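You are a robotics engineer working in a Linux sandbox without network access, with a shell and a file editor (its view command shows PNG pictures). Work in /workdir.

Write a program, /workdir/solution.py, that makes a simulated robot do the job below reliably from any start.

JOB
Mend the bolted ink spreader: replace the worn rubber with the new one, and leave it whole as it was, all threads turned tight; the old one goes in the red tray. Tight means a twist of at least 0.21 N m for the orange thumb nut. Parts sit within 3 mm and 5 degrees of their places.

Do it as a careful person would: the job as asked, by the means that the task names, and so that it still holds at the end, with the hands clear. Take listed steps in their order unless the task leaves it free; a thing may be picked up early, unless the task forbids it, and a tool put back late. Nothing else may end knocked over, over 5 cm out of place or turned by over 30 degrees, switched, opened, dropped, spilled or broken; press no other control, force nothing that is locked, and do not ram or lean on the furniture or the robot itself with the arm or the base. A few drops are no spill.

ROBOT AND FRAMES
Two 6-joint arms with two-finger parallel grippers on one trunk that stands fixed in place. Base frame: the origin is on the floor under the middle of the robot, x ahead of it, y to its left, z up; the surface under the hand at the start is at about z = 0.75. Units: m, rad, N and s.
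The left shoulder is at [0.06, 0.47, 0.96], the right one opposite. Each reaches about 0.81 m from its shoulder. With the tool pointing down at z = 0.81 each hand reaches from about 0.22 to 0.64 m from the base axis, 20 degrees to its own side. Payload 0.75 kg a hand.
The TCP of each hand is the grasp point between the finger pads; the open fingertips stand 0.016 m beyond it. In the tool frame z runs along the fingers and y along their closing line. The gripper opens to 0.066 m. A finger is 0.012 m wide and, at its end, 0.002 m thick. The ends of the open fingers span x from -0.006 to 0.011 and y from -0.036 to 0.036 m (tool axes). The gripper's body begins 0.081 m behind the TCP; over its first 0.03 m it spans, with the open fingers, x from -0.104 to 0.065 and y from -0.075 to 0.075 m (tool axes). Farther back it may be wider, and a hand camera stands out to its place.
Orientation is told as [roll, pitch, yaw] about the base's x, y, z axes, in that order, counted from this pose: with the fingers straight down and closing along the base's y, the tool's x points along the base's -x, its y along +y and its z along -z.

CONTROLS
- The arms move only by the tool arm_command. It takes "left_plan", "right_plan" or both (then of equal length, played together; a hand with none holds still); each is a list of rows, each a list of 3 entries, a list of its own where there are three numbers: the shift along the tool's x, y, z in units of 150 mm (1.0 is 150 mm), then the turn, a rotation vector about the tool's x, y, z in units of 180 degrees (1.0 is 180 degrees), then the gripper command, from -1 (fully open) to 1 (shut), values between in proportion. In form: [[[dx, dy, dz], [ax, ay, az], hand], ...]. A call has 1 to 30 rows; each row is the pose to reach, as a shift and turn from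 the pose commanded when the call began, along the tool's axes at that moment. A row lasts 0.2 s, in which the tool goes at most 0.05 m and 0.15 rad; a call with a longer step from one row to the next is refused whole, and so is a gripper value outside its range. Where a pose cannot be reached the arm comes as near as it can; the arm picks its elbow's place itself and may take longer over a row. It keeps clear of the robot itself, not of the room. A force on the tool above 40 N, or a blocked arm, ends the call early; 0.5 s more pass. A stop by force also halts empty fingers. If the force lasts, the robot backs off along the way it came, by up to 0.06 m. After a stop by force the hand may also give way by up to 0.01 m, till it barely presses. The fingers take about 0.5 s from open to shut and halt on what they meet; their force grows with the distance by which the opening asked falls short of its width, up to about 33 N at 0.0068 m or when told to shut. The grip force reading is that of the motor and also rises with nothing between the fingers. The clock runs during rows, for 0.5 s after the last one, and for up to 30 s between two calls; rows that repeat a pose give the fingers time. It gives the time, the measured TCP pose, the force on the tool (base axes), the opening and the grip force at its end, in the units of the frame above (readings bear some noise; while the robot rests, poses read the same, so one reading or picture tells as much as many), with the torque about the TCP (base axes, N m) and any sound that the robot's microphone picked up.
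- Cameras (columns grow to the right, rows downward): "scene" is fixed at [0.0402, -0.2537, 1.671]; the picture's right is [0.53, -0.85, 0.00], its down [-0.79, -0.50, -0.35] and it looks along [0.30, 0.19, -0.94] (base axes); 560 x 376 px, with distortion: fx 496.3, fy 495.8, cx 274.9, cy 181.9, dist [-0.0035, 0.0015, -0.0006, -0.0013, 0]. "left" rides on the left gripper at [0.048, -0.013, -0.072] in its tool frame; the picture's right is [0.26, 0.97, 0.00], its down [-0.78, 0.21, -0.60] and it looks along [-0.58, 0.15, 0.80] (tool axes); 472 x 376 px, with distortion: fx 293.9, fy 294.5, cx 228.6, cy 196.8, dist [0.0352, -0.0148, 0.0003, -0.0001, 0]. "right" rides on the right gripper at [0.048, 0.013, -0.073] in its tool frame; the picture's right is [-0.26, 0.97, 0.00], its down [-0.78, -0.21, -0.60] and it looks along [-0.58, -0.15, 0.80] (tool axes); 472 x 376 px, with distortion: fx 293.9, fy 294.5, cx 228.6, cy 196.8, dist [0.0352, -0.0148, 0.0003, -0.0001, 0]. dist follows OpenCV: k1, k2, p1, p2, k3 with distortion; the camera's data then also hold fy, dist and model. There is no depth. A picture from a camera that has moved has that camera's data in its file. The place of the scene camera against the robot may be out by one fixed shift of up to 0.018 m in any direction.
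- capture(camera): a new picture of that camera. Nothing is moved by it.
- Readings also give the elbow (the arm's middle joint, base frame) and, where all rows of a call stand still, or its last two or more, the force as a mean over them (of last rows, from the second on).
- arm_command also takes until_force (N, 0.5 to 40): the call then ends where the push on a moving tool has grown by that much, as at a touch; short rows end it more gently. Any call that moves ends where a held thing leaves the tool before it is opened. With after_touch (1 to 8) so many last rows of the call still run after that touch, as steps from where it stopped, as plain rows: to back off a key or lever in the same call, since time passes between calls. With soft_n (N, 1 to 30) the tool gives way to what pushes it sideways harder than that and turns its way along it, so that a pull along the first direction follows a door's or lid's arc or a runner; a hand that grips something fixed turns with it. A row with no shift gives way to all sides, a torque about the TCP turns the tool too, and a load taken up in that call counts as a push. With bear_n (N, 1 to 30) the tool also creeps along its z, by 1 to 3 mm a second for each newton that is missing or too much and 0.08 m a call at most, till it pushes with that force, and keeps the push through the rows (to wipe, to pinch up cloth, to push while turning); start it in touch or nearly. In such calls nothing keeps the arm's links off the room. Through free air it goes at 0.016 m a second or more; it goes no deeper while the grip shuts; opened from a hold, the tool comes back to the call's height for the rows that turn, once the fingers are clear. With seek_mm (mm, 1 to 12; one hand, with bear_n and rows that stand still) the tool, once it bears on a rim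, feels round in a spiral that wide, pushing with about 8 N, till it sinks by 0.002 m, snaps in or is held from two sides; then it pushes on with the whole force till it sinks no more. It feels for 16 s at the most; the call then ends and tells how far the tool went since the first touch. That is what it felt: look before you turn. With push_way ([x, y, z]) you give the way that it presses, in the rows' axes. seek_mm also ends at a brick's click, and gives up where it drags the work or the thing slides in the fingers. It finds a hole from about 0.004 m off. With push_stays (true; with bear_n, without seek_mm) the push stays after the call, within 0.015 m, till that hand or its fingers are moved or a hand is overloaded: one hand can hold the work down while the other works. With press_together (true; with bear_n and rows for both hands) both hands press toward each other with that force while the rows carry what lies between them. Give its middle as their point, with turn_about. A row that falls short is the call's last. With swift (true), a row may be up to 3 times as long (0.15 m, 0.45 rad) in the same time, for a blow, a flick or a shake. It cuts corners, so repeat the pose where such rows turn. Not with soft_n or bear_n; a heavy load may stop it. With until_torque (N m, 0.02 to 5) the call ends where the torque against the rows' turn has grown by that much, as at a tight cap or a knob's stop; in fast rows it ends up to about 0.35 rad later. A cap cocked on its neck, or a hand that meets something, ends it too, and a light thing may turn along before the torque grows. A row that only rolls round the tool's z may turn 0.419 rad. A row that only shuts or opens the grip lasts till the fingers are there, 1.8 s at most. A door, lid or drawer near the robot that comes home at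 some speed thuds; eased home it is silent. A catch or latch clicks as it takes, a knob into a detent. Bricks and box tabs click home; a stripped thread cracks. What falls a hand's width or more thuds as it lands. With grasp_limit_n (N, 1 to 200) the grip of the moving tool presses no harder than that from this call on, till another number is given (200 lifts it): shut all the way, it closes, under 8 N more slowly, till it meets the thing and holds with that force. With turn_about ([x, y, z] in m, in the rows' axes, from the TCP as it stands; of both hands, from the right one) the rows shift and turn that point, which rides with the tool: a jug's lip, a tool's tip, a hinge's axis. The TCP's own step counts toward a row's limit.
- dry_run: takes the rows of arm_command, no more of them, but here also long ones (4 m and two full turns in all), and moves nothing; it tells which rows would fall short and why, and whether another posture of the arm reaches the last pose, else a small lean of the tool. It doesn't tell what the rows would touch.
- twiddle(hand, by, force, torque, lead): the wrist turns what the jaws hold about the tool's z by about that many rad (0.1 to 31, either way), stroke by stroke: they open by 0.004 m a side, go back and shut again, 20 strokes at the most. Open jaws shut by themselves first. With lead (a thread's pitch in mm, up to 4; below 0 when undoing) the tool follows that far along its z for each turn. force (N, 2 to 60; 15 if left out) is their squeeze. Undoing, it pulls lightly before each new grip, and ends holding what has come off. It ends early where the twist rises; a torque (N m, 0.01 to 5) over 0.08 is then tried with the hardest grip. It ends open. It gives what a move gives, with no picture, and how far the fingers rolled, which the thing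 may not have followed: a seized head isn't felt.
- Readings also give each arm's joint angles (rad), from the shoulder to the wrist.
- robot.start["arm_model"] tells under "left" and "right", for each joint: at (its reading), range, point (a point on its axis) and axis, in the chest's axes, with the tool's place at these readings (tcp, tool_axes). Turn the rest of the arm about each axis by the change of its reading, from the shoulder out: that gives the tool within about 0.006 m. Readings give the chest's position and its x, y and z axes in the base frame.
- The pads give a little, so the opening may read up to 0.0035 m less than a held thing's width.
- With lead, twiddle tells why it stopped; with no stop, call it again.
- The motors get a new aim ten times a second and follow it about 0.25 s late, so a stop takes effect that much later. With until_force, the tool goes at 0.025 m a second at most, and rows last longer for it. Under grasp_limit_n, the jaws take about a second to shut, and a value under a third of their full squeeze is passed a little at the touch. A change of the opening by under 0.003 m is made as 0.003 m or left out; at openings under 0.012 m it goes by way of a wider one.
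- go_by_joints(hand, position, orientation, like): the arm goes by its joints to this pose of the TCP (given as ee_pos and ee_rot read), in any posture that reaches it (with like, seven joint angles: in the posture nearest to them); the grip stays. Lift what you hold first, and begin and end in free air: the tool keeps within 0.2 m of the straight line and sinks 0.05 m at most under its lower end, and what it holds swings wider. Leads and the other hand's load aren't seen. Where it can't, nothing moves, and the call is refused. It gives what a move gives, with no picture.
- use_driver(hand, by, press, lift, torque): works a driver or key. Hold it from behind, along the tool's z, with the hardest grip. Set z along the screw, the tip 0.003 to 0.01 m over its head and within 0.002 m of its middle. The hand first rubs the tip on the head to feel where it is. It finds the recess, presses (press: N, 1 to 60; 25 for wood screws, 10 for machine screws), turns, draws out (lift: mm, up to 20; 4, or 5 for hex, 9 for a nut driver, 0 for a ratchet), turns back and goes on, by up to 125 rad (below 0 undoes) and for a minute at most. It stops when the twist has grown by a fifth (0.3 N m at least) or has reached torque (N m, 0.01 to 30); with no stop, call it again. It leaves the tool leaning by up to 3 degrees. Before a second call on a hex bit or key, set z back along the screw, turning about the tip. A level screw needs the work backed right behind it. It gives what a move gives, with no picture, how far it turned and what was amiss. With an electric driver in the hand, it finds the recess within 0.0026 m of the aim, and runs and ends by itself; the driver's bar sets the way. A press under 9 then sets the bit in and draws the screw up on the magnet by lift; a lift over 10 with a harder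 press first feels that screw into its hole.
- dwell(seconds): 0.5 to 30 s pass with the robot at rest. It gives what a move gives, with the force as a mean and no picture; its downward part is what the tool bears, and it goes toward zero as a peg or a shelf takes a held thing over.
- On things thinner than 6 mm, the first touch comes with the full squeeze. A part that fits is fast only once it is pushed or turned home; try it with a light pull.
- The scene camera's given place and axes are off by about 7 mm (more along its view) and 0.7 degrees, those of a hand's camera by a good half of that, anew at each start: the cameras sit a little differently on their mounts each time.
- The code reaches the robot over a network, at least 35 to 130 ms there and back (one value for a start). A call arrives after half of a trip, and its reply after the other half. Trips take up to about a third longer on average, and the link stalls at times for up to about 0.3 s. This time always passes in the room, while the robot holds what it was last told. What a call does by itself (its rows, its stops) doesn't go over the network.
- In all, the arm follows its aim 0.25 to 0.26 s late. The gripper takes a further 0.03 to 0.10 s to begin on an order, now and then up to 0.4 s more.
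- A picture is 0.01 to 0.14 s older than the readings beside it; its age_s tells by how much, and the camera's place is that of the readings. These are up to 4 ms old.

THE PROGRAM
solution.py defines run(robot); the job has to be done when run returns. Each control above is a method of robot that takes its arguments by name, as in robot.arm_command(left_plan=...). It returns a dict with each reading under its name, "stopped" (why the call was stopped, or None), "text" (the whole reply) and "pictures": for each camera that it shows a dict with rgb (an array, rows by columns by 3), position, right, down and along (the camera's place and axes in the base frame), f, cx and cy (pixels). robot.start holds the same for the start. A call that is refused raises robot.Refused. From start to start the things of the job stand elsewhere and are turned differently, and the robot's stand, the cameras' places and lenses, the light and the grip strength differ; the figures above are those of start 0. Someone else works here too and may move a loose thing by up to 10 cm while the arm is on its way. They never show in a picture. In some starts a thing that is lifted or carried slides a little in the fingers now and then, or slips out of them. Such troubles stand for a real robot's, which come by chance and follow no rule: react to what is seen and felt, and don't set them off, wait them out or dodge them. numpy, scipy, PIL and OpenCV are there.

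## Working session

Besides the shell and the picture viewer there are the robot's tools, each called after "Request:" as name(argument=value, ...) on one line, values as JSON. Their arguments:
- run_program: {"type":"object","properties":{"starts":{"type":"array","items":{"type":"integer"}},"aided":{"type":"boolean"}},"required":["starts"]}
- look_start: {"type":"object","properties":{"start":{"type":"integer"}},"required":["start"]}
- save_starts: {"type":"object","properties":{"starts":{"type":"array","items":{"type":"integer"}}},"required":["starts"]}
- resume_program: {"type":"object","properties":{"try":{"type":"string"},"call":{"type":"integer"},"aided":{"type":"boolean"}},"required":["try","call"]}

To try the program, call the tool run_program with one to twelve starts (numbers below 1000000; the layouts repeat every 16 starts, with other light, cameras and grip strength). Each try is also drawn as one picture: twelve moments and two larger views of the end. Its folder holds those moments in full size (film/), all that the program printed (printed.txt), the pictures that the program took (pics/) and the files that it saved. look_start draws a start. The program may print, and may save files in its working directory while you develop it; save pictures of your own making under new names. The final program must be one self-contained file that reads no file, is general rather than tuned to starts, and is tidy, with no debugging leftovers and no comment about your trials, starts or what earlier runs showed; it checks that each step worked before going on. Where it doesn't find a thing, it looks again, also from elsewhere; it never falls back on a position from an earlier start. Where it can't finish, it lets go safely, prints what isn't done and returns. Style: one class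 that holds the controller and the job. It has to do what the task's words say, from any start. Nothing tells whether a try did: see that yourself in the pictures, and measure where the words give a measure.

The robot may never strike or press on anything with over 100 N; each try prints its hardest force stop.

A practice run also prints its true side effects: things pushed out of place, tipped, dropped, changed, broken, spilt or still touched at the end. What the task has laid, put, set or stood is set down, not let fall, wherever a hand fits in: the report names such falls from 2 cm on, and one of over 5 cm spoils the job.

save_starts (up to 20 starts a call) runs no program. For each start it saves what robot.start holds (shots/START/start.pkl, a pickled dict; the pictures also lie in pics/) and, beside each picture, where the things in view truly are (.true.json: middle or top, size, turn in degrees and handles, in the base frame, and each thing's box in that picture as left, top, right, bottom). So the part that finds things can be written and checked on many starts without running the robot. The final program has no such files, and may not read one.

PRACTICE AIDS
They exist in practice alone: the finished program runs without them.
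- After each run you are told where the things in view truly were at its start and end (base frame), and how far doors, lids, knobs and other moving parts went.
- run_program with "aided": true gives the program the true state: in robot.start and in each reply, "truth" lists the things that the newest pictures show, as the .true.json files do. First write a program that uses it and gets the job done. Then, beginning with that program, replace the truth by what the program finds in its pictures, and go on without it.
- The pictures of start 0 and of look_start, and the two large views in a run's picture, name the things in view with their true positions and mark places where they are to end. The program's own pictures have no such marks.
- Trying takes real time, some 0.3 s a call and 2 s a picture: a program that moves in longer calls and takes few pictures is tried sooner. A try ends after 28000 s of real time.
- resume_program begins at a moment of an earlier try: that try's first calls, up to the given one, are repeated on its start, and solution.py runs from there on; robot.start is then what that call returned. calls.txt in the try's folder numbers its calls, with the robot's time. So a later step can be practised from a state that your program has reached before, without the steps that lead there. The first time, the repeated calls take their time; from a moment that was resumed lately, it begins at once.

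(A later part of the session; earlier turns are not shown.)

```bash
cd /workdir/dev && cat c1_arm.py c2_look.py
```

```text
# ---------------------------------------------------------------- the job

CLEAR = 0.068                                                 # height that passes over everything at the jig
CLOSE = np.array([6 * MM, 6 * MM, 5 * MM, 0.02, 0.02, 0.05])  # doubts about a thing's pose
NEAR = np.array([0.012, 0.012, 0.012, 0.12, 0.1, 0.12])
LOOSE = np.array([0.015, 0.015, 0.02, 0.25, 0.15, 0.12])
LEVEL = np.array([1, 1, 4 * MM, 0.02, 0.02, 1])
SEATED = np.array([3 * MM, 3 * MM, 2.5 * MM, 0.03, 0.035, 0.04])
BENCH_SPOTS = [(0.0, 0.0), (0.0, 0.25), (0.0, -0.25), (0.0, 0.45), (0.0, -0.45)]
SWING = 2.75                                                  # the wrist's roll to either side in a stroke
PITCH = 1 * MM
SNUG, TIGHT = 0.1, 0.4                                        # torque readings, N m; they include the wrist's friction


class Trouble(Exception):
    """A step did not work."""


class SpreaderRepair:
    """Arm control, perception and the job. Poses are in the spreader's frame: x away from the robot, z up."""

    def __init__(self, robot):
        self.robot = robot
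        self.readings = dict(robot.start)
        self.arms = {side: make_arm(robot.start, side) for side in ("left", "right")}
        self.main = self.working = None
        self.spreader = make_thing("spreader", spreader_shape(3))
        self.tray = make_thing("red tray", tray_shape())
        self.nut = make_thing("thumb nut", nut_shape(), (27, 27, 16), 3, 44, (3, 6, 8, 40, 30, 400))
        self.bar = make_thing("clamp bar", slab_shape(24, 10, 0, STEEL, np.pi), (24, 140, 10), opening=40)
        self.worn, self.new = (make_thing(name, slab_shape(46, 9, 11, tint, 2 * np.pi), (46, 140, 9), opening=62)
                               for name, tint in (("worn rubber", OCHRE), ("new rubber", GREEN)))

    # ------------------------------------------------------------ readings

    def call(self, control, **arguments):
        reply = getattr(self.robot, control)(**arguments)
        self.readings.update(reply)
        return reply

    def reading(self, arm, name):
        return np.array(self.readings[f"{arm.side}_{name}"], float)

    def width(self, arm):
        return float(self.reading(arm, "grip_width"))

    def read_pose(self, arm):
        axes = Rotation.from_euler("xyz", self.reading(arm, "ee_rot")).as_matrix()
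        return pose(axes @ DOWNWARD[:3, :3], self.reading(arm, "ee_pos"))

    def joints(self, arm):
        """The joint readings, sharpened by the pose reading."""
        joints = self.reading(arm, "joint angles")[arm.used]
        frame, jacobian = forward(arm, joints)
        weights = 1 / np.repeat([0.2 * MM, 0.6 * MM], 3)
        matrix = np.vstack([jacobian * weights[:, None], np.eye(6) / (0.6 * MM)])
        error = np.r_[base_gap(frame, self.read_pose(arm)) * weights, np.zeros(6)]
        return joints + np.linalg.lstsq(matrix, error, rcond=None)[0]

    def tool(self, arm):
        return true_forward(arm, self.joints(arm))[0]

    def twist(self, arm):
        """The torque against tightening."""
        return float(self.reading(arm, "torque")[2])

    def wrist(self, arm):
        """The wrist's roll about the tool's z."""
        return arm.handed * self.joints(arm)[5]

    # ------------------------------------------------------------ motion

    def command(self, arm, steps, **options):
        """Play steps (shift and turn along the tool's axes) from the pose last commanded."""
        rows = [[(step[:3] / 0.15).tolist(), (step[3:] / np.pi).tolist(), arm.grip] for step in steps]
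        stopped = self.call("arm_command", **{f"{arm.side}_plan": rows}, **options)["stopped"]
        if stopped and "until_torque" not in options:
            raise Trouble(f"the {arm.side} arm was stopped: {stopped}")
        return stopped

    def path_to(self, arm, target, stride):
        """Joint readings along a straight line to the target, the wrist turning the way that it can."""
        joints, start = self.joints(arm), self.tool(arm)
        end = solve_joints(arm, target, joints)
        if end is None:
            raise Trouble(f"a place is out of the {arm.side} arm's reach")
        roll = arm.handed * (wrapped(end[5]) - joints[5])
        way = base_gap(start, target @ spin(z=-roll))
        count = int(max(1, np.ceil(length(way[:3]) / stride), np.ceil((length(way[3:]) + abs(roll)) / 0.12)))
        path = []
        for part in np.arange(1, count + 1) / count:
            between = pose(turn(part * way[3:]) @ start[:3, :3], start[:3, 3] + part * way[:3]) @ spin(z=part * roll)
            joints = solve_joints(arm, between, joints)
            if joints is None:
                raise Trouble(f"a path leaves the {arm.side} arm's reach")
            path.append(joints)
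        return path

    def follow(self, arm, path):
        """Lead the joints through a path, each a dead band ahead of where it is to be, then ease off."""
        last = self.joints(arm)
        origin, aims = forward(arm, last)[0], []
        reach = length((forward(arm, path[-1])[0][:3, 3] - arm.points[1])[:2])
        slack = (RAMP_SLACK if len(path) > 2 else STEP_SLACK) + reach * REACH_SLACK
        for joints in path:
            aims.append(joints + slack * np.clip((joints - last) * len(path) / (1.5 * MM), -1, 1))
            last = joints
        aims += [aims[-1], aims[-1], path[-1]]
        self.command(arm, [gap(origin, forward(arm, aim)[0]) for aim in aims])

    def move(self, arm, target, stride=0.03):
        for _ in range(5):
            path = self.path_to(arm, target, stride)
            self.follow(arm, path[:24])
            if len(path) <= 24:
                return

    def settle(self, arm, target, aside=0.6 * MM, height=1.2 * MM, tries=6):
        """Creep onto a target in free air, leaving small errors to the light joints."""
        scale = np.array([aside, aside, height, 0.012, 0.012, 0.007])
        for _ in range(tries):
            joints = self.joints(arm)
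            frame, jacobian = true_forward(arm, joints)
            error = base_gap(frame, target) / scale
            if length(error[:2]) < 1 and np.abs(error[2:]).max() < 1:
                return
            matrix = np.vstack([jacobian / scale[:, None], np.diag([1, 2, 1, 0.5, 0.5, 0.3]) / 0.03])
            step = np.linalg.lstsq(matrix, np.r_[error, np.zeros(6)], rcond=None)[0]
            self.follow(arm, [joints + 0.8 * step * min(1.0, 0.03 / np.abs(step).max())])

    def creep(self, arm, target, way):
        """Go along a way to the target in short steps that mend sideways errors; stops where it is blocked."""
        count = int(max(1, round(length(way) / (3.5 * MM))))
        for left in range(count, 0, -1):
            joints = self.joints(arm)
            frame, jacobian = true_forward(arm, joints)
            error = base_gap(frame, shift(*-way * left / count) @ target)
            if error[2] < -5.5 * MM:
                return
            self.follow(arm, [joints + np.linalg.solve(jacobian, 0.6 * error + np.r_[way / count, 0, 0, 0])])

    def roll(self, arm, angle, pace=0.41, **options):
        """Turn the wrist alone."""
        count = max(1, int(np.ceil(abs(angle) / pace)))
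        return self.command(arm, [np.r_[np.zeros(5), angle * (i + 1) / count] for i in range(count)], **options)

    def open_to(self, arm, width):
        arm.held, arm.grip = None, float(np.clip(1 - 2 * width / 0.066, -1, 1))
        self.command(arm, [np.zeros(6)] * 3)

    def shut(self, arm, force=200):
        arm.grip = 1.0
        self.command(arm, [np.zeros(6)] * 3, grasp_limit_n=force)

    def raised(self, arm, target, height=CLEAR):
        """The target, lifted as far as needed for the fingertips and their load to be at this height."""
        points = np.array([(0, 0.033, 0.016), (0, -0.033, 0.016)])
        if arm.held:
            points = np.vstack([points, carry(arm.hold, arm.held.corners)])
        return shift(z=max(0.0, height - carry(target, points)[:, 2].min())) @ target

    def draw_off(self, arm):
        """If the held part is on the posts, draw it up off them.

        The hand bears a little away from the robot: a handle dragged up that way falls back into its jig.
        """
        x, y, z = (inverse(self.spreader.frame) @ self.tool(arm) @ arm.hold)[:3, 3]
        if abs(x + 5 * MM) < 0.012 and abs(y) < 8 * MM and z < STUD_TOP:
            way = self.spreader.frame[:3, 2] * (STUD_TOP + 2 * MM - z)
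            self.creep(arm, shift(*way) @ shift(x=1 * MM) @ self.tool(arm), way)

    def rise(self, arm):
        """Go straight up till the hand and its load clear the bench."""
        if arm.held:
            self.draw_off(arm)
        target = self.raised(arm, self.tool(arm))
        for _ in range(3):
            if target[2, 3] - self.tool(arm)[2, 3] > 4 * MM:
                self.move(arm, shift(z=2 * MM) @ target, 8 * MM if arm.held else 0.015)

    def travel(self, arm, target):
        """Go over the top of things to above the target, the other arm out of the way."""
        if self.working is not arm:
            self.park(self.other(arm))
            self.working = arm
        self.rise(arm)
        self.move(arm, self.raised(arm, target))

    def other(self, arm):
        return self.arms["right" if arm.side == "left" else "left"]

    def park(self, arm):
        sign = 1 if arm.side == "left" else -1
        self.rise(arm)
        self.move(arm, arm.base @ hand_pose(0.3, 0.44 * sign, TABLE + 0.24, -0.5 * sign), 0.04)

    # ------------------------------------------------------------ looking

    def view_of(self, arm, picture):
        """A hand camera's picture, with the camera's true place and the fingers masked out."""
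        view = make_view(picture)
        if arm.fingers is None or arm.fingers.match < 0.85 and not arm.held:
            given, shape = inverse(view.camera) @ self.read_pose(arm), finger_shape(self.width(arm))
            guesses = search(view, shape, [shift(z=depth * MM) @ given for depth in (-6, 0, 6)], 40, 5)
            fit = max((refine(view, shape, guess, given, firm(4 * MM, 0.005)) for guess in guesses),
                      key=lambda found: found.match)
            if arm.fingers is None or fit.match > arm.fingers.match:
                arm.fingers, arm.mount = fit, inverse(fit.place)
        view.joints, view.camera, arm.view = self.joints(arm), self.tool(arm) @ arm.mount, view
        for body in finger_bodies(self.width(arm)):
            cover(view, carry(inverse(arm.mount), body))
        return view

    def look(self, arm):
        """Take a picture; what the hand holds is measured in it and then masked out."""
        view = self.view_of(arm, self.call("capture", camera=arm.side)["pictures"][arm.side])
        if arm.held:
            shape = arm.held.shape
            if arm.held is self.worn or arm.held is self.new:
                shape = squeezed(shape, self.width(arm) + 0.6 * MM)
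            view.held = fit_near(view, shape, self.tool(arm) @ arm.hold, arm.held.sway)
            if view.held:
                arm.hold = arm.mount @ view.held.place
            cover(view, carry(inverse(arm.mount) @ arm.hold, arm.held.corners))
        return view

    def sight(self, thing, view, doubt, around=None):
        """Find a thing in a view: where it was, or else anywhere round a spot."""
        fit, most = None, LEVEL if thing is self.tray else np.inf
        if thing.frame is not None:
            fit = (fit_near(view, thing.shape, thing.frame, np.minimum(doubt, most))
                   or doubt is not CLOSE and fit_near(view, thing.shape, thing.frame, CLOSE))
        if around is not None and not (fit and fit.match > 0.85):
            heights = (0.0,) if thing is self.spreader or thing is self.tray else (0.008, 0.035)
            fit = best_of([fit] + [fit_wide(view, thing.shape, shift(*around, height), np.minimum(LOOSE, most))
                                   for height in heights])
        if fit and -0.04 < fit.frame[2, 3] < 0.07:
            thing.frame, thing.sure = levelled(fit.frame) if thing is self.tray else fit.frame, True
            return fit
        return None

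    def best_view(self, arm, marks, choices, used):
        """Of (cost, pose) choices, a reachable one that shows the marks and differs from those used."""
        here = self.tool(arm)

        def cost(choice):
            price, target = choice
            seen = in_open_view(arm.view, project(arm.view, carry(inverse(target @ arm.mount), marks))).mean()
            alike = sum(np.exp(-length(gap(other, target) / ([0.08] * 3 + [0.9] * 3)) ** 2) for other in used)
            return (price - 6 * seen + 4 * alike + 100 * leaflet_overlap(target)
                    + 0.1 * length(gap(here, target)[3:]))

        return next((target for _, target in sorted(choices, key=cost)
                     if leaflet_overlap(target) < 0.01 and (inverse(arm.base) @ target)[0, 3] > 0.22
                     and within_reach(arm, target)), None)

    def viewpoint(self, arm, marks, height, used):
        """A pose for the empty hand to look at these marks from."""
        choices = [(8 * (abs(back - 0.02) + rise),
                    shift(*marks.mean(0)) @ hand_pose(0, 0, height + rise, yaw) @ shift(x=back))
                   for yaw in np.arange(24) * np.pi / 12 for back in (0.0, 0.03, 0.07, 0.12, 0.16, 0.2)
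                   for rise in (0.0, 0.03, 0.06)]
        return self.best_view(arm, marks, choices, used)

    def seek(self, thing):
        """Look for a thing where it was, then round about, then all over the bench."""
        spots = BENCH_SPOTS + [(-0.1, y) for y in (0.0, 0.15, -0.15, 0.3, -0.3)]
        if thing.frame is not None:
            steps = [(0, 0), (0, 0), (0, 0.11), (0, -0.11), (-0.09, 0), (0.09, 0)]
            spots = [thing.frame[:2, 3] + step for step in steps] + spots
        used = []
        for spot in spots:
            marks = np.r_[spot, 0.015] + patch((-80, 0, 80), (-80, 0, 80), 0) * MM
            for arm in sorted(self.arms.values(), key=lambda arm: shoulder_span(arm, marks[4])):
                target = self.viewpoint(arm, marks, 0.13, used)
                if target is not None:
                    used.append(target)
                    self.travel(arm, target)
                    if self.sight(thing, self.look(arm), LOOSE, spot):
                        return
                    break
        raise Trouble(f"the {thing.name} is nowhere to be seen")

    def survey(self):
        """Rough places of the spreader, the tray and the new rubber, from the first pictures."""
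        pictures = self.robot.start["pictures"]
        views = [self.view_of(arm, pictures[side]) for side, arm in self.arms.items()] + [make_view(pictures["scene"])]
        views[2].camera = inverse(BENCH) @ views[2].camera
        for thing, height in ((self.spreader, 0.0), (self.tray, 0.0), (self.new, 0.012)):
            fits = (fit_wide(view, thing.shape, shift(x + 0.05, y, height), LOOSE)
                    for x, y in BENCH_SPOTS[:3] for view in views)
            thing.frame = next((fit.frame for fit in fits if fit and fit.match > 0.84), None)
        self.spreader.sure = self.spreader.frame is not None

    def take_bearings(self, arm):
        """Look at the spreader from several sides and fit the arm's model to what is seen."""
        used, sightings = [], []
        for _ in range(7):
            target = self.viewpoint(arm, carry(self.spreader.frame, self.spreader.shape.marks), 0.085, used)
            if target is None:
                break
            used.append(target)
            self.travel(arm, target)
            fit = self.sight(self.spreader, self.look(arm), LOOSE, self.spreader.frame[:2, 3])
            if fit and fit.match > 0.75:
                sightings.append(fit)
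                before = arm.base
                misfit = calibrate(arm, sightings)
                self.spreader.frame, used = np.eye(4), [arm.base @ inverse(before) @ target for target in used]
                if len(sightings) >= 3 and misfit < 6:
                    return
                if misfit >= 6:
                    sightings.pop(0)
        self.spreader.sure = False
        raise Trouble(f"the {arm.side} hand gets no good view of the spreader")

    def find_bearings(self):
        """Make the spreader the origin for both arms; the one nearer to it does most of the work."""
        if not self.spreader.sure:
            self.seek(self.spreader)
        origin = inverse(levelled(self.spreader.frame))
        for thing in (self.spreader, self.tray, self.new):
            if thing.frame is not None:
                thing.frame = origin @ (levelled(thing.frame) if thing is self.tray else thing.frame)
        for arm in self.arms.values():
            arm.base = origin @ arm.base
        self.main, helper = sorted(self.arms.values(), key=lambda arm: shoulder_span(arm, np.zeros(3)))
        self.take_bearings(helper)
        self.take_bearings(self.main)
        self.set_out()
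```

```bash
cd /workdir/dev && cat c3_hand.py
```

```text
    # ------------------------------------------------------------ handling

    def grips(self, part):
        """Ways to hold a part, as (cost, the tool's pose in the part's frame)."""
        if part is self.nut:
            return [(0.0, hand_pose(0, 0, part.tips + 0.016, yaw)) for yaw in np.arange(8) * np.pi / 4]
        return [(abs(along) / 0.02 + abs(lean) / 0.15,
                 shift(y=along, z=part.tips + 5 * MM * abs(lean)) @ spin(x=lean)
                 @ hand_pose(0, 0, 0.016, yaw) @ shift(x=-3 * MM))
                for yaw in (np.pi / 2, -np.pi / 2) for along in (0, 0.02, -0.02, 0.035, -0.035)
                for lean in (0, 0.12, -0.12, 0.24, -0.24, 0.36, -0.36)]

    def plan(self, part, goal):
        """The handiest arm and grip to take a part to a goal in one go; None if there is none."""
        choices = []
        for price, grip in self.grips(part):
            start = part.frame @ grip
            price += sum(3 * np.exp(-length(gap(other, start) / ([0.015] * 3 + [0.5] * 3)) ** 2)
                         for other in part.failed)
            for place in goal.places:
                end = goal.base.frame @ place @ grip
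                overlap = max(leaflet_overlap(start), leaflet_overlap(end))
                turning = 0.1 * length(gap(start, end)[3:])
                choices += [(price + 100 * overlap + turning + 0.3 * (arm is not self.working)
                             + 0.05 * length(gap(self.tool(arm), start)[3:]), arm, grip, place)
                            for arm in self.arms.values() if overlap < 0.035]
        for price, arm, grip, place in sorted(choices, key=lambda choice: choice[0]):
            poses = [frame @ grip for frame in (part.frame, goal.base.frame @ place)]
            if price <= goal.limit + 3 * len(part.failed) and all(
                    within_reach(arm, shift(z=rise) @ target) for target in poses for rise in (0, 0.1 - target[2, 3])):
                return arm, grip
        return None

    def holds(self, arm, part):
        return abs(self.width(arm) + 1.5 * MM - part.width) < 3.5 * MM

    def pick(self, arm, part, grip):
        """Look at a part from close above, grip it, lift it and measure how it lies in the hand."""
        expected, part.sure = part.frame, False
        self.travel(arm, shift(z=0.045) @ expected @ grip @ shift(x=0.01))
        if not self.sight(part, self.look(arm), NEAR, expected[:2, 3]):
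            raise Trouble(f"the {part.name} is not where it was")
        if length((part.frame - expected)[:3, 3]) > 0.02 or length(gap(expected, part.frame)[3:]) > 0.4:
            raise Trouble(f"the {part.name} has moved")
        target, part.sure = part.frame @ grip, False
        self.open_to(arm, part.opening)
        self.move(arm, target @ shift(z=-0.014), 0.015)
        self.settle(arm, target @ shift(z=-0.014), 2 * MM, 2 * MM)
        self.move(arm, target, 7 * MM)
        self.settle(arm, target, 0.8 * MM, 0.8 * MM, tries=3)
        if not self.sight(part, self.look(arm), CLOSE):
            raise Trouble(f"the {part.name} is not between the fingers")
        part.sure = False
        part.failed.append(target)
        if gap(part.frame @ grip, self.tool(arm))[2] < -4 * MM:
            raise Trouble(f"the fingers do not get down beside the {part.name}")
        self.shut(arm, 15 if part is self.nut else 200)
        if not self.holds(arm, part):
            raise Trouble(f"the {part.name} was not gripped")
        self.take(arm, part)
        self.rise(arm)
        self.check_hold(arm)
        part.failed.pop()

    def take(self, arm, part):
        """Note how a part that has just been gripped lies in the hand."""
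        arm.held, arm.hold, arm.misses = part, inverse(self.tool(arm)) @ part.frame, 0
        arm.hold[1, 3] = 0.0

    def check_hold(self, arm):
        view = self.look(arm)
        if not (self.holds(arm, arm.held) and view.held):
            raise Trouble(f"the {arm.held.name} is not well in the hand")
        return view

    def handiest(self, arm, goal):
        """The place of a goal that the hand reaches best, as it holds the part."""
        def cost(place):
            target = goal.base.frame @ place @ inverse(arm.hold)
            return (10 * (not within_reach(arm, target)) + 100 * leaflet_overlap(target)
                    + 0.1 * length(gap(self.tool(arm), target)[3:]))

        return min(goal.places, key=cost)

    def face_goal(self, arm, base, place):
        """Bring the held part beside its place on a base, and measure both in one picture."""
        used = []
        for attempt in range(4):
            over = self.raised(arm, base.frame @ place @ inverse(arm.hold))
            if base.shape is None:
                self.travel(arm, over)
                self.check_hold(arm)
                return
            choices = [(10 * length((x, y, z)), shift(x, y, z) @ over) for z in (0, 0.03, 0.06)
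                       for x in np.arange(-4, 5) * 0.015 for y in np.arange(-3, 4) * 0.02]
            target = self.best_view(arm, carry(base.frame, base.shape.marks), choices, used)
            if target is None:
                break
            used.append(target)
            self.travel(arm, target)
            expected, view = base.frame[:2, 3], self.check_hold(arm)
            if base is self.spreader:
                seen = self.sight(base, view, NEAR if attempt else CLOSE)
            else:
                seen = self.sight(base, view, NEAR, expected if attempt else None)
            if seen and length(base.frame[:2, 3] - expected) < 0.02:
                return
        base.sure = base is self.spreader
        raise Trouble(f"the {base.name} is not seen")

    def lay(self, arm, frame):
        """Set the held part down at a frame."""
        target = frame @ inverse(arm.hold)
        self.travel(arm, target)
        self.move(arm, shift(z=0.012) @ target, 0.015)
        self.settle(arm, shift(z=0.012) @ target, 2 * MM, 2 * MM, tries=2)
        self.move(arm, shift(z=-1.5 * MM) @ target, 4 * MM)

    def thread_on(self, arm, frame):
        """Lower the held part over the posts to a frame."""
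        target, upward = frame @ inverse(arm.hold), frame[:3, 2]
        rise = STUD_TOP + 3.5 * MM - frame[2, 3]
        above = shift(*upward * rise) @ target
        self.move(arm, shift(z=6 * MM) @ above, 0.015)
        self.move(arm, above, 0.015)
        self.settle(arm, above, 0.5 * MM, tries=8)
        self.creep(arm, shift(z=-1.5 * MM) @ target, -upward * (rise + 1.5 * MM))
        if self.tool(arm)[2, 3] - target[2, 3] > 3 * MM:
            raise Trouble(f"the {arm.held.name} does not go over the posts")

    def let_go(self, arm):
        part = arm.held
        part.frame = self.tool(arm) @ arm.hold
        self.open_to(arm, part.opening)
        self.rise(arm)

    def set_down(self, arm):
        """Lay the held part at its resting place, by feel alone."""
        rest = arm.held.rest
        self.lay(arm, rest.base.frame @ self.handiest(arm, rest))
        self.let_go(arm)

    def put(self, arm, goal):
        """Put the held part at a goal and see where it has come to lie."""
        part, place = arm.held, self.handiest(arm, goal)
        self.face_goal(arm, goal.base, place)
        lower = self.thread_on if goal.base is self.spreader else self.lay
        lower(arm, goal.base.frame @ place)
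        self.let_go(arm)
        self.sight(part, self.look(arm), NEAR)

    def lies_at(self, part, goal):
        """Whether a part lies at a goal; it is looked for first if that is in doubt."""
        for thing in (part, goal.base):
            if not thing.sure:
                self.seek(thing)
        return any(np.all(np.abs(gap(goal.base.frame @ place, part.frame)) < goal.leeway) for place in goal.places)

    def bring(self, part, goal):
        """Take a part to a goal, by way of its resting place if no hand reaches both ends."""
        for _ in range(4):
            arm = self.working
            if not arm.held:
                if self.lies_at(part, goal):
                    return
                leg, found = goal, self.plan(part, goal)
                if not found:
                    leg, found = part.rest, self.plan(part, part.rest)
                if not found:
                    raise Trouble(f"the {part.name} is out of reach")
                arm, grip = found
                arm.goal = leg
                self.pick(arm, part, grip)
            self.put(arm, arm.goal)
        if not self.lies_at(part, goal):
            raise Trouble(f"the {part.name} does not stay in its place")

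    def recover(self, arm):
        """After a mishap: lift the hand clear; open it if it is empty, set down a load that keeps failing."""
        self.command(arm, [np.zeros(6)] * 3)
        if arm.held and self.width(arm) > 6 * MM:
            arm.misses += 1
            if arm.misses >= 3:
                self.set_down(arm)
        else:
            if arm.held:
                arm.held.frame = levelled(self.tool(arm) @ arm.hold, 0.01)
            self.open_to(arm, min(0.066, max(0.04, self.width(arm) + 0.012)))
        self.rise(arm)
```

```bash
cd /workdir/dev && cat c4_job.py z_run.py e20.py d0_log.py
```

```text
    # ------------------------------------------------------------ the nut

    def nut_pose(self, arm, underside):
        """The tool round the nut on the stud, with the wrist rolled as it is."""
        height = self.spreader.frame[2, 3] + underside + self.nut.tips + 0.016
        return hand_pose(*self.nut.frame[:2, 3], height, heading(self.tool(arm)) + np.pi)

    def see_nut(self, arm):
        """Look at the nut on the stud from close above; returns the height of its underside."""
        self.open_to(arm, self.nut.opening)
        self.travel(arm, shift(z=0.025) @ self.nut_pose(arm, NUT_HOME))
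        self.nut.sure = False
        if not (self.sight(self.nut, self.look(arm), NEAR) and self.lies_at(self.nut, self.nut_seat)):
            raise Trouble("the thumb nut is not seen on the stud")
        return self.nut.frame[2, 3] - self.spreader.frame[2, 3]

    def grip_nut(self, arm, underside, wrist, force):
        """Wind the open hand back round the nut and grip it."""
        self.nut.sure = False
        self.open_to(arm, 0.04)
        self.roll(arm, wrist - self.wrist(arm))
        target = self.nut_pose(arm, underside)
        if length(gap(self.tool(arm), target)[:3]) > 6 * MM:
            self.move(arm, target, 7 * MM)
        self.settle(arm, target, 1.0 * MM, 1.5 * MM, tries=4)
        self.shut(arm, force)
        if not self.holds(arm, self.nut):
            raise Trouble("the thumb nut is not between the fingers")

    def nut_comes_off(self, arm):
        """Lift the gripped nut a little; if the spreader comes up with it, put it down again."""
        start, spreader = self.tool(arm), self.spreader.frame
        self.nut.frame = start @ inverse(hand_pose(0, 0, self.nut.tips + 0.016, np.pi / 2))
        self.take(arm, self.nut)
        self.draw_off(arm)
        seen = self.sight(self.spreader, self.check_hold(arm), NEAR)
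        free = not seen or seen.frame[2, 3] - spreader[2, 3] < 3 * MM
        self.spreader.frame = spreader
        if not free:
            self.creep(arm, start, start[:3, 3] - self.tool(arm)[:3, 3])
            self.open_to(arm, 0.04)
        return free

    def unscrew(self, arm):
        """Turn the nut off the stud; ends holding it."""
        underside = max(NUT_HOME, self.see_nut(arm) - 1.5 * MM)
        for stroke in range(12):
            self.grip_nut(arm, min(underside, NUT_FREE), SWING, 15 if stroke else 200)
            self.roll(arm, -2 * SWING)
            underside += PITCH * SWING / np.pi
            if underside > NUT_FREE + 0.5 * PITCH and self.nut_comes_off(arm):
                return
        raise Trouble("the thumb nut does not come off")

    def run_down(self, arm):
        """Turn the nut down with a light grip till it is snug, slowly toward the end."""
        underside = self.see_nut(arm)
        for stroke in range(10):
            self.grip_nut(arm, max(underside, NUT_HOME), -SWING, 15)
            if not stroke:
                self.move(arm, shift(z=-1.5 * MM) @ self.tool(arm))
            pace = 0.41 if underside > NUT_HOME + 2 * PITCH else 0.2
            if self.roll(arm, 2 * SWING, pace, until_torque=SNUG) or self.twist(arm) > SNUG:
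                return
            underside -= PITCH * SWING / np.pi
        raise Trouble("the thumb nut does not take its thread")

    def tighten(self, arm):
        """Turn the snug nut on in small steps, with the full grip, till it reads tight."""
        if self.see_nut(arm) > NUT_HOME + 1.8 * MM:
            raise Trouble("the thumb nut binds before it is down")
        self.grip_nut(arm, NUT_HOME, min(self.wrist(arm), 0.5), 200)
        twists = [0.0]
        for _ in range(28):
            self.roll(arm, 0.07 if twists[-1] < 0.75 * TIGHT else 0.035)
            twists.append(self.twist(arm))
            if np.mean(twists[-2:]) > TIGHT:
                return
        raise Trouble("the thumb nut does not get tight")

    def take_nut_off(self):
        if not self.working.held and self.lies_at(self.nut, self.nut_seat):
            self.spreader.shape, self.main.goal = spreader_shape(2), self.nut.rest
            self.unscrew(self.main)
        self.bring(self.nut, self.nut.rest)

    def put_nut_on(self):
        self.bring(self.nut, self.nut_seat)
        self.run_down(self.working)
        self.tighten(self.working)
        self.see_nut(self.working)

    # ------------------------------------------------------------ the handle

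    def reseat(self, arm):
        """Slide the handle, which has ridden up on the jig's blocks, back till it drops between them."""
        frame, middle = self.spreader.frame, np.array([0.031, 0, 0.013])
        grips = [frame @ hand_pose(0.056, y, 0.047, yaw) for y in (0, 0.04, -0.04) for yaw in (np.pi / 2, -np.pi / 2)]
        grip = next((grip for grip in grips if within_reach(arm, grip)), None)
        if grip is None:
            raise Trouble("the handle is out of reach")
        self.open_to(arm, 0.052)
        self.travel(arm, grip)
        self.settle(arm, self.raised(arm, grip), 1 * MM, 3 * MM)
        self.move(arm, grip, 7 * MM)
        self.shut(arm, 10)
        off = (carry(frame, middle) - middle) * [1, 1, 0]
        back = shift(*middle - 1.5 * MM * unit(off)) @ spin(z=-heading(frame)) @ shift(*-middle - off)
        self.move(arm, back @ grip, 1.5 * MM)
        self.open_to(arm, 0.052)
        self.rise(arm)

    def inspect(self, layers):
        """See that the spreader, with this many parts on it, sits in its jig."""
        arm, used, self.spreader.shape = self.main, [], spreader_shape(layers)
        for _ in range(4):
            target = self.viewpoint(arm, carry(self.spreader.frame, self.spreader.shape.marks), 0.085, used)
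            if target is None:
                break
            used.append(target)
            self.travel(arm, target)
            if self.sight(self.spreader, self.look(arm), NEAR):
                if np.all(np.abs(gap(np.eye(4), self.spreader.frame)) < SEATED):
                    return
                if len(used) > 1:
                    self.reseat(arm)
        raise Trouble("the spreader is not seen sitting in its jig")

    # ------------------------------------------------------------ the whole

    def set_out(self):
        """Where the parts are, where they are to go, and where they rest meanwhile, in front of the jig."""
        side = 1 if self.main.side == "left" else -1
        bench = SimpleNamespace(name="bench", shape=None, frame=np.eye(4), sure=True)
        self.nut.rest = make_goal(bench, turns_of(shift(-0.1, 0.075 * side), 8), (20, 20, 6, 200, 200, 500))
        self.bar.rest = make_goal(bench, turns_of(shift(-0.1, -0.025 * side), 2), (15, 15, 6, 100, 150, 200))
        self.worn.rest = self.new.rest = make_goal(self.bar, turns_of(shift(z=0.01), 2), np.zeros(6))
        self.in_tray = make_goal(self.tray, turns_of(shift(z=0.004) @ spin(z=np.pi / 2), 2), (33, 22, 6, 70, 120, 500))
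        self.rubber_seat = make_goal(self.spreader, [shift(-0.011, 0, 0.025)], (2.5, 2.5, 2.5, 30, 60, 35), 2.5)
        self.bar_seat = make_goal(self.spreader, turns_of(shift(z=0.034), 2), (2.5, 2.5, 2.5, 30, 80, 35))
        self.nut_seat = make_goal(self.spreader, turns_of(shift(z=NUT_FREE), 8), (3, 3, 8, 100, 100, 500))
        self.worn.frame, self.bar.frame = self.rubber_seat.places[0], self.bar_seat.places[0]
        self.nut.frame = shift(z=NUT_HOME)
        self.worn.sure = self.bar.sure = self.nut.sure = True

    def steps(self):
        return [("look over the bench", self.survey),
                ("find the spreader", self.find_bearings),
                ("take the thumb nut off", self.take_nut_off),
                ("check the spreader", lambda: self.inspect(2)),
                ("take the clamp bar off", lambda: self.bring(self.bar, self.bar.rest)),
                ("check the spreader", lambda: self.inspect(1)),
                ("lay the worn rubber in the red tray", lambda: self.bring(self.worn, self.in_tray)),
                ("check the bare handle", lambda: self.inspect(0)),
                ("put the new rubber on", lambda: self.bring(self.new, self.rubber_seat)),
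                ("check the spreader", lambda: self.inspect(1)),
                ("put the clamp bar on", lambda: self.bring(self.bar, self.bar_seat)),
                ("check the spreader", lambda: self.inspect(2)),
                ("screw the thumb nut on tight", self.put_nut_on),
                ("check the whole spreader", lambda: self.inspect(3))]

    def persist(self, step):
        """Do a step, beginning it anew after each mishap; returns whether it got done."""
        for attempt in range(8):
            try:
                if attempt and self.working:
                    self.recover(self.working)
                step()
                return True
            except (Trouble, self.robot.Refused) as error:
                self.note(error)
        return False

    def note(self, error):
        print("Mishap:", error)

    def stand_back(self):
        """Set down what is still held and take the hand away."""
        arm = self.working
        if arm is None:
            return
        if arm.held:
            self.set_down(arm)
        self.open_to(arm, max(0.04, self.width(arm)))
        self.park(arm)

    def mend(self):
        steps = self.steps()
        while steps and self.persist(steps[0][1]):
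            steps.pop(0)
        self.persist(self.stand_back)
        if steps:
            print("Not done:", "; ".join(words for words, _ in steps))
        else:
            print("The spreader is mended and the worn rubber lies in the red tray.")


def run(robot):
    SpreaderRepair(robot).mend()
def experiment(x):
    x.mend()


import pickle, base64, zlib, traceback, time
np.set_printoptions(precision=2, suppress=True, linewidth=170)
_fit_near = fit_near
FITS = []
def fit_near(view, shape, frame, doubt):
    f = _fit_near(view, shape, frame, doubt)
    if len(FITS) < 4000: FITS.append((getattr(view, 'n', 0), shape, frame, doubt, f and (f.frame, f.match, f.count / f.total, f.tint)))
    return f
class Dev(SpreaderRepair):
    def __init__(self, robot, state=None):
        self.log = []; self.out = open('dev.txt', 'w'); self.n = 0
        super().__init__(robot)
        if state is not None:
            self.__dict__.update(pickle.loads(zlib.decompress(base64.b64decode(state))))
            self.robot = robot; self.readings.update(robot.start)
    def say(self, *a):
        print('[%d %.0fs]' % (self.n, self.readings['clock']), *a, file=self.out, flush=True)
    def note(self, e):
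        self.say('TROUBLE', e); print(self.n, str(e)[:150])
    def call(self, control, **k):
        r = super().call(control, **k); self.n += 1
        rr = {a: b for a, b in r.items() if a != 'pictures'}
        if control == 'capture':
            rr['picture'] = {**r['pictures'][k['camera']]}; rr['picture']['rgb'] = np.array(rr['picture']['rgb'], np.uint8)
        self.log.append((self.n, control, k, rr))
        extra = ' / '.join(l for l in r['text'].split('\n') if l and not l.startswith(('left_', 'right_', 'chest', 'clock')))
        if r.get('stopped') or control not in ('arm_command', 'capture') or any(x in k for x in ('bear_n', 'until_torque')) or 'sound' in extra.lower() or 'heard' in extra.lower():
            self.say(control, {a: b for a, b in k.items() if 'plan' not in a}, 'STOP:', r.get('stopped'), '|', extra)
        return r
    def view_of(self, arm, picture):
        v = super().view_of(arm, picture); v.n = self.n
        if self.log:
            self.log[-1][3]['state'] = dict(camera=v.camera, joints=v.joints, mount=arm.mount, offsets=arm.offsets, width=self.width(arm), covered=np.packbits(v.covered), side=arm.side, base=arm.base)
        return v
    def look(self, arm):
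        v = super().look(arm)
        if arm.held:
            self.log[-1][3]['state']['covered2'] = np.packbits(v.covered)
            f = v.held
            self.say('  held', arm.held.name, f and '%.2f %.2f' % (f.match, f.count / f.total), arm.hold[:3, 3] * 1000, 'up', arm.hold[:3, 2] * 57.3, self.versus(arm.held.name, self.tool(arm) @ arm.hold))
        return v
    NAMES = {'spreader': ('spreader handle', (31, 0, 33.3)), 'red tray': ('red tray', (0, 0, 14)), 'thumb nut': ('orange thumb nut', (0, 0, 8)), 'clamp bar': ('clamp bar', (0, 0, 5)), 'worn rubber': ('worn rubber', (0, 0, 4.5)), 'new rubber': ('new rubber', (0, 0, 4.5))}
    def versus(self, name, frame):
        T = {t['name']: t for t in self.readings.get('truth') or [] if 'centre' in t}
        if 'spreader jig' in T: self.S0 = np.array(T['spreader jig']['centre']) - (.02, 0, .012)
        n, c = self.NAMES[name]
        if n not in T or not hasattr(self, 'S0'): return ''
        return 'err %s tilt %s' % ((carry(frame, np.array(c) * MM) - (np.array(T[n]['centre']) - self.S0)) * 1000, T[n]['tilt'])
    def sight(self, thing, view, doubt, around=None):
        f = super().sight(thing, view, doubt, around)
        self.say('  sight', thing.name, *(['%.2f %.2f %.2f' % (f.match, f.count / f.total, f.tint), f.frame[:3, 3] * 1000, np.degrees(turn_vector(f.frame[:3, :3])), self.versus(thing.name, f.frame)] if f else ['NONE']))
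        return f
    def show(self, arm, tag, target=None):
        T = self.tool(arm)
        e = base_gap(target, T) * 1000 if target is not None else T[:3, 3] * 1000
        self.say(tag, arm.side[0], e, 'q6 %.2f' % self.wrist(arm), 'F', self.reading(arm, 'contact_force'), 'M', self.reading(arm, 'torque'), 'w %.1f' % (self.width(arm) * 1000), self.reading(arm, 'grip_force'))
    def move(self, arm, target, stride=.03):
        super().move(arm, target, stride); self.show(arm, 'move %s' % (target[:3, 3] * 1000).round(), target)
    def settle(self, arm, target, *a, **k):
        n = self.n; super().settle(arm, target, *a, **k); self.show(arm, 'settle x%d' % (self.n - n), target)
    def creep(self, arm, target, *a, **k):
        self.trace = []; r = super().creep(arm, target, *a, **k)
        self.say('   trace', ' '.join('(%.1f %.1f %.1f)' % tuple(((t - target)[:3, 3] * 1000)) for t in self.trace)); self.trace = None
        self.show(arm, 'creep %s %s' % ((target[:3, 3] * 1000).round(), r), target); return r
    def follow(self, arm, path):
        super().follow(arm, path)
        if getattr(self, 'trace', None) is not None: self.trace.append(self.tool(arm))
    def roll(self, arm, angle, *a, **k):
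        r = super().roll(arm, angle, *a, **k); self.show(arm, 'roll %.2f %s' % (angle, r)); return r
    def shut(self, arm, force=200):
        super().shut(arm, force); self.show(arm, 'shut')
    def persist(self, step):
        r = super().persist(step); self.k = getattr(self, 'k', 0) + 1
        self.mark('s%02d' % self.k); self.save(); return r
    def steps(self):
        return super().steps()[getattr(self, 'k', 0):]
    def plan(self, part, goal):
        r = super().plan(part, goal)
        self.say('PLAN', part.name, '->', goal.base.name, r and (r[0].side, r[1][:3, 3] * 1000, r[1][:3, 2], r[1][:3, 0]))
        return r
    def take_bearings(self, arm):
        super().take_bearings(arm); self.say('BEARINGS', arm.side, 'offsets', arm.offsets * 1000, 'fingers %.2f' % arm.fingers.match, 'S', inverse(arm.base)[:3, 3] * 1000, '%.1f' % np.degrees(heading(arm.base)))
    def mark(self, name):
        d = {a: b for a, b in self.__dict__.items() if a not in ('log', 'out', 'robot')}
        d['readings'] = {a: b for a, b in self.readings.items() if a not in ('pictures', 'truth', 'text')}
        views = {s: a.view for s, a in self.arms.items()}
        for a in self.arms.values(): a.view = a.view and SimpleNamespace(**{k: getattr(a.view, k) for k in ('focal', 'middle', 'dist', 'size', 'covered')})
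        open('state_%s_%d.txt' % (name, self.n), 'wb').write(base64.b64encode(zlib.compress(pickle.dumps(d))))
        for s, a in self.arms.items(): a.view = views[s]
        self.say('MARK', name)
    def save(self):
        pickle.dump(self.log, open('log.pkl', 'wb')); pickle.dump(FITS, open('fits.pkl', 'wb'))
def run(robot):
    x = Dev(robot, STATE); t = time.time()
    try: experiment(x)
    except Exception: x.say(traceback.format_exc()); print(traceback.format_exc()[-400:])
    finally: x.save(); print('calls', x.n, 'clock', x.readings['clock'], 'real %.0f' % (time.time() - t))
```

```bash
cd /workdir/runs && ls | tail -12 && grep -n "TROUBLE" 016_start*/dev.txt && cat /workdir/dev/dv.py
```

```text
012_start13
012_start2
012_start6
013_start2
013_start6
014_start2
015_start2
015_start6
016_start16
016_start21
016_start23
016_start30
016_start21/dev.txt:217:[235 408s] TROUBLE the thumb nut does not go over the posts
016_start21/dev.txt:224:[241 416s] TROUBLE the thumb nut is not well in the hand
016_start21/dev.txt:227:[244 419s] TROUBLE the thumb nut is not well in the hand
016_start23/dev.txt:106:[116 226s] TROUBLE the fingers do not get down beside the worn rubber
016_start23/dev.txt:165:[181 347s] TROUBLE the new rubber does not go over the posts
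016_start23/dev.txt:210:[242 448s] TROUBLE the clamp bar is not between the fingers
016_start30/dev.txt:182:[198 374s] TROUBLE the right arm was stopped: stopped in row 6 (right hand): the held thing left the tool; the commanded pose is now the measured one
016_start30/dev.txt:213:[230 420s] TROUBLE the thumb nut has moved
import pickle,glob,os,sys
exec(open('/workdir/dev/core.py').read())
np.set_printoptions(precision=2, suppress=True, linewidth=170)
def load(run):
    return pickle.load(open(glob.glob(f'/workdir/runs/{run}*/log.pkl')[0],'rb'))
def views(run):
    out={}
    for n,c,k,r in load(run):
        if c=='capture':
            v=make_view(r['picture']); v.rgb=r['picture']['rgb']; v.n=n; v.truth=r.get('truth'); v.given=v.camera.copy()
            if 'state' in r:
                s=r['state']; v.__dict__.update(s); v.covered=np.unpackbits(s['covered'])[:376*472].reshape(376,472).copy()
            out[n]=v
    return out
def img(v,s=2,gamma=.75,mask=False):
    im=(255*(np.clip(cv2.resize((v.rgb if hasattr(v,'rgb') else v.smooth)[...,::-1].astype(np.float32),None,fx=s,fy=s,interpolation=cv2.INTER_CUBIC),0,255)/255.)**gamma).astype(np.uint8)
    if mask:
        c,_=cv2.findContours(cv2.resize(v.covered,im.shape[1::-1],interpolation=0),cv2.RETR_LIST,cv2.CHAIN_APPROX_NONE); cv2.drawContours(im,c,-1,(255,255,0),1)
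    if hasattr(v,'n'): cv2.putText(im,str(v.n),(5,22),0,.7,(0,255,255),2)
    return im
def dots(view,shape,place,s=2,gamma=.75,im=None,col=(0,255,0)):
    if im is None: im=img(view,s,gamma)
    e,px,n=outline(view,shape,place); ok=in_open_view(view,px)
    for u,o in zip(px,ok): cv2.circle(im,tuple(int(k) for k in np.clip(((u+.5)*s-.5)*16,-1e6,1e6)),13,col if o else (255,0,255),-1,cv2.LINE_AA,4)
    return im
def sheet(ims,cols=3,name='a'):
    ims=list(ims); ims+= [np.zeros_like(ims[0])]*(-len(ims)%cols)
    cv2.imwrite(f'/workdir/v/{name}.png',np.vstack([np.hstack(ims[i:i+cols]) for i in range(0,len(ims),cols)]))
```

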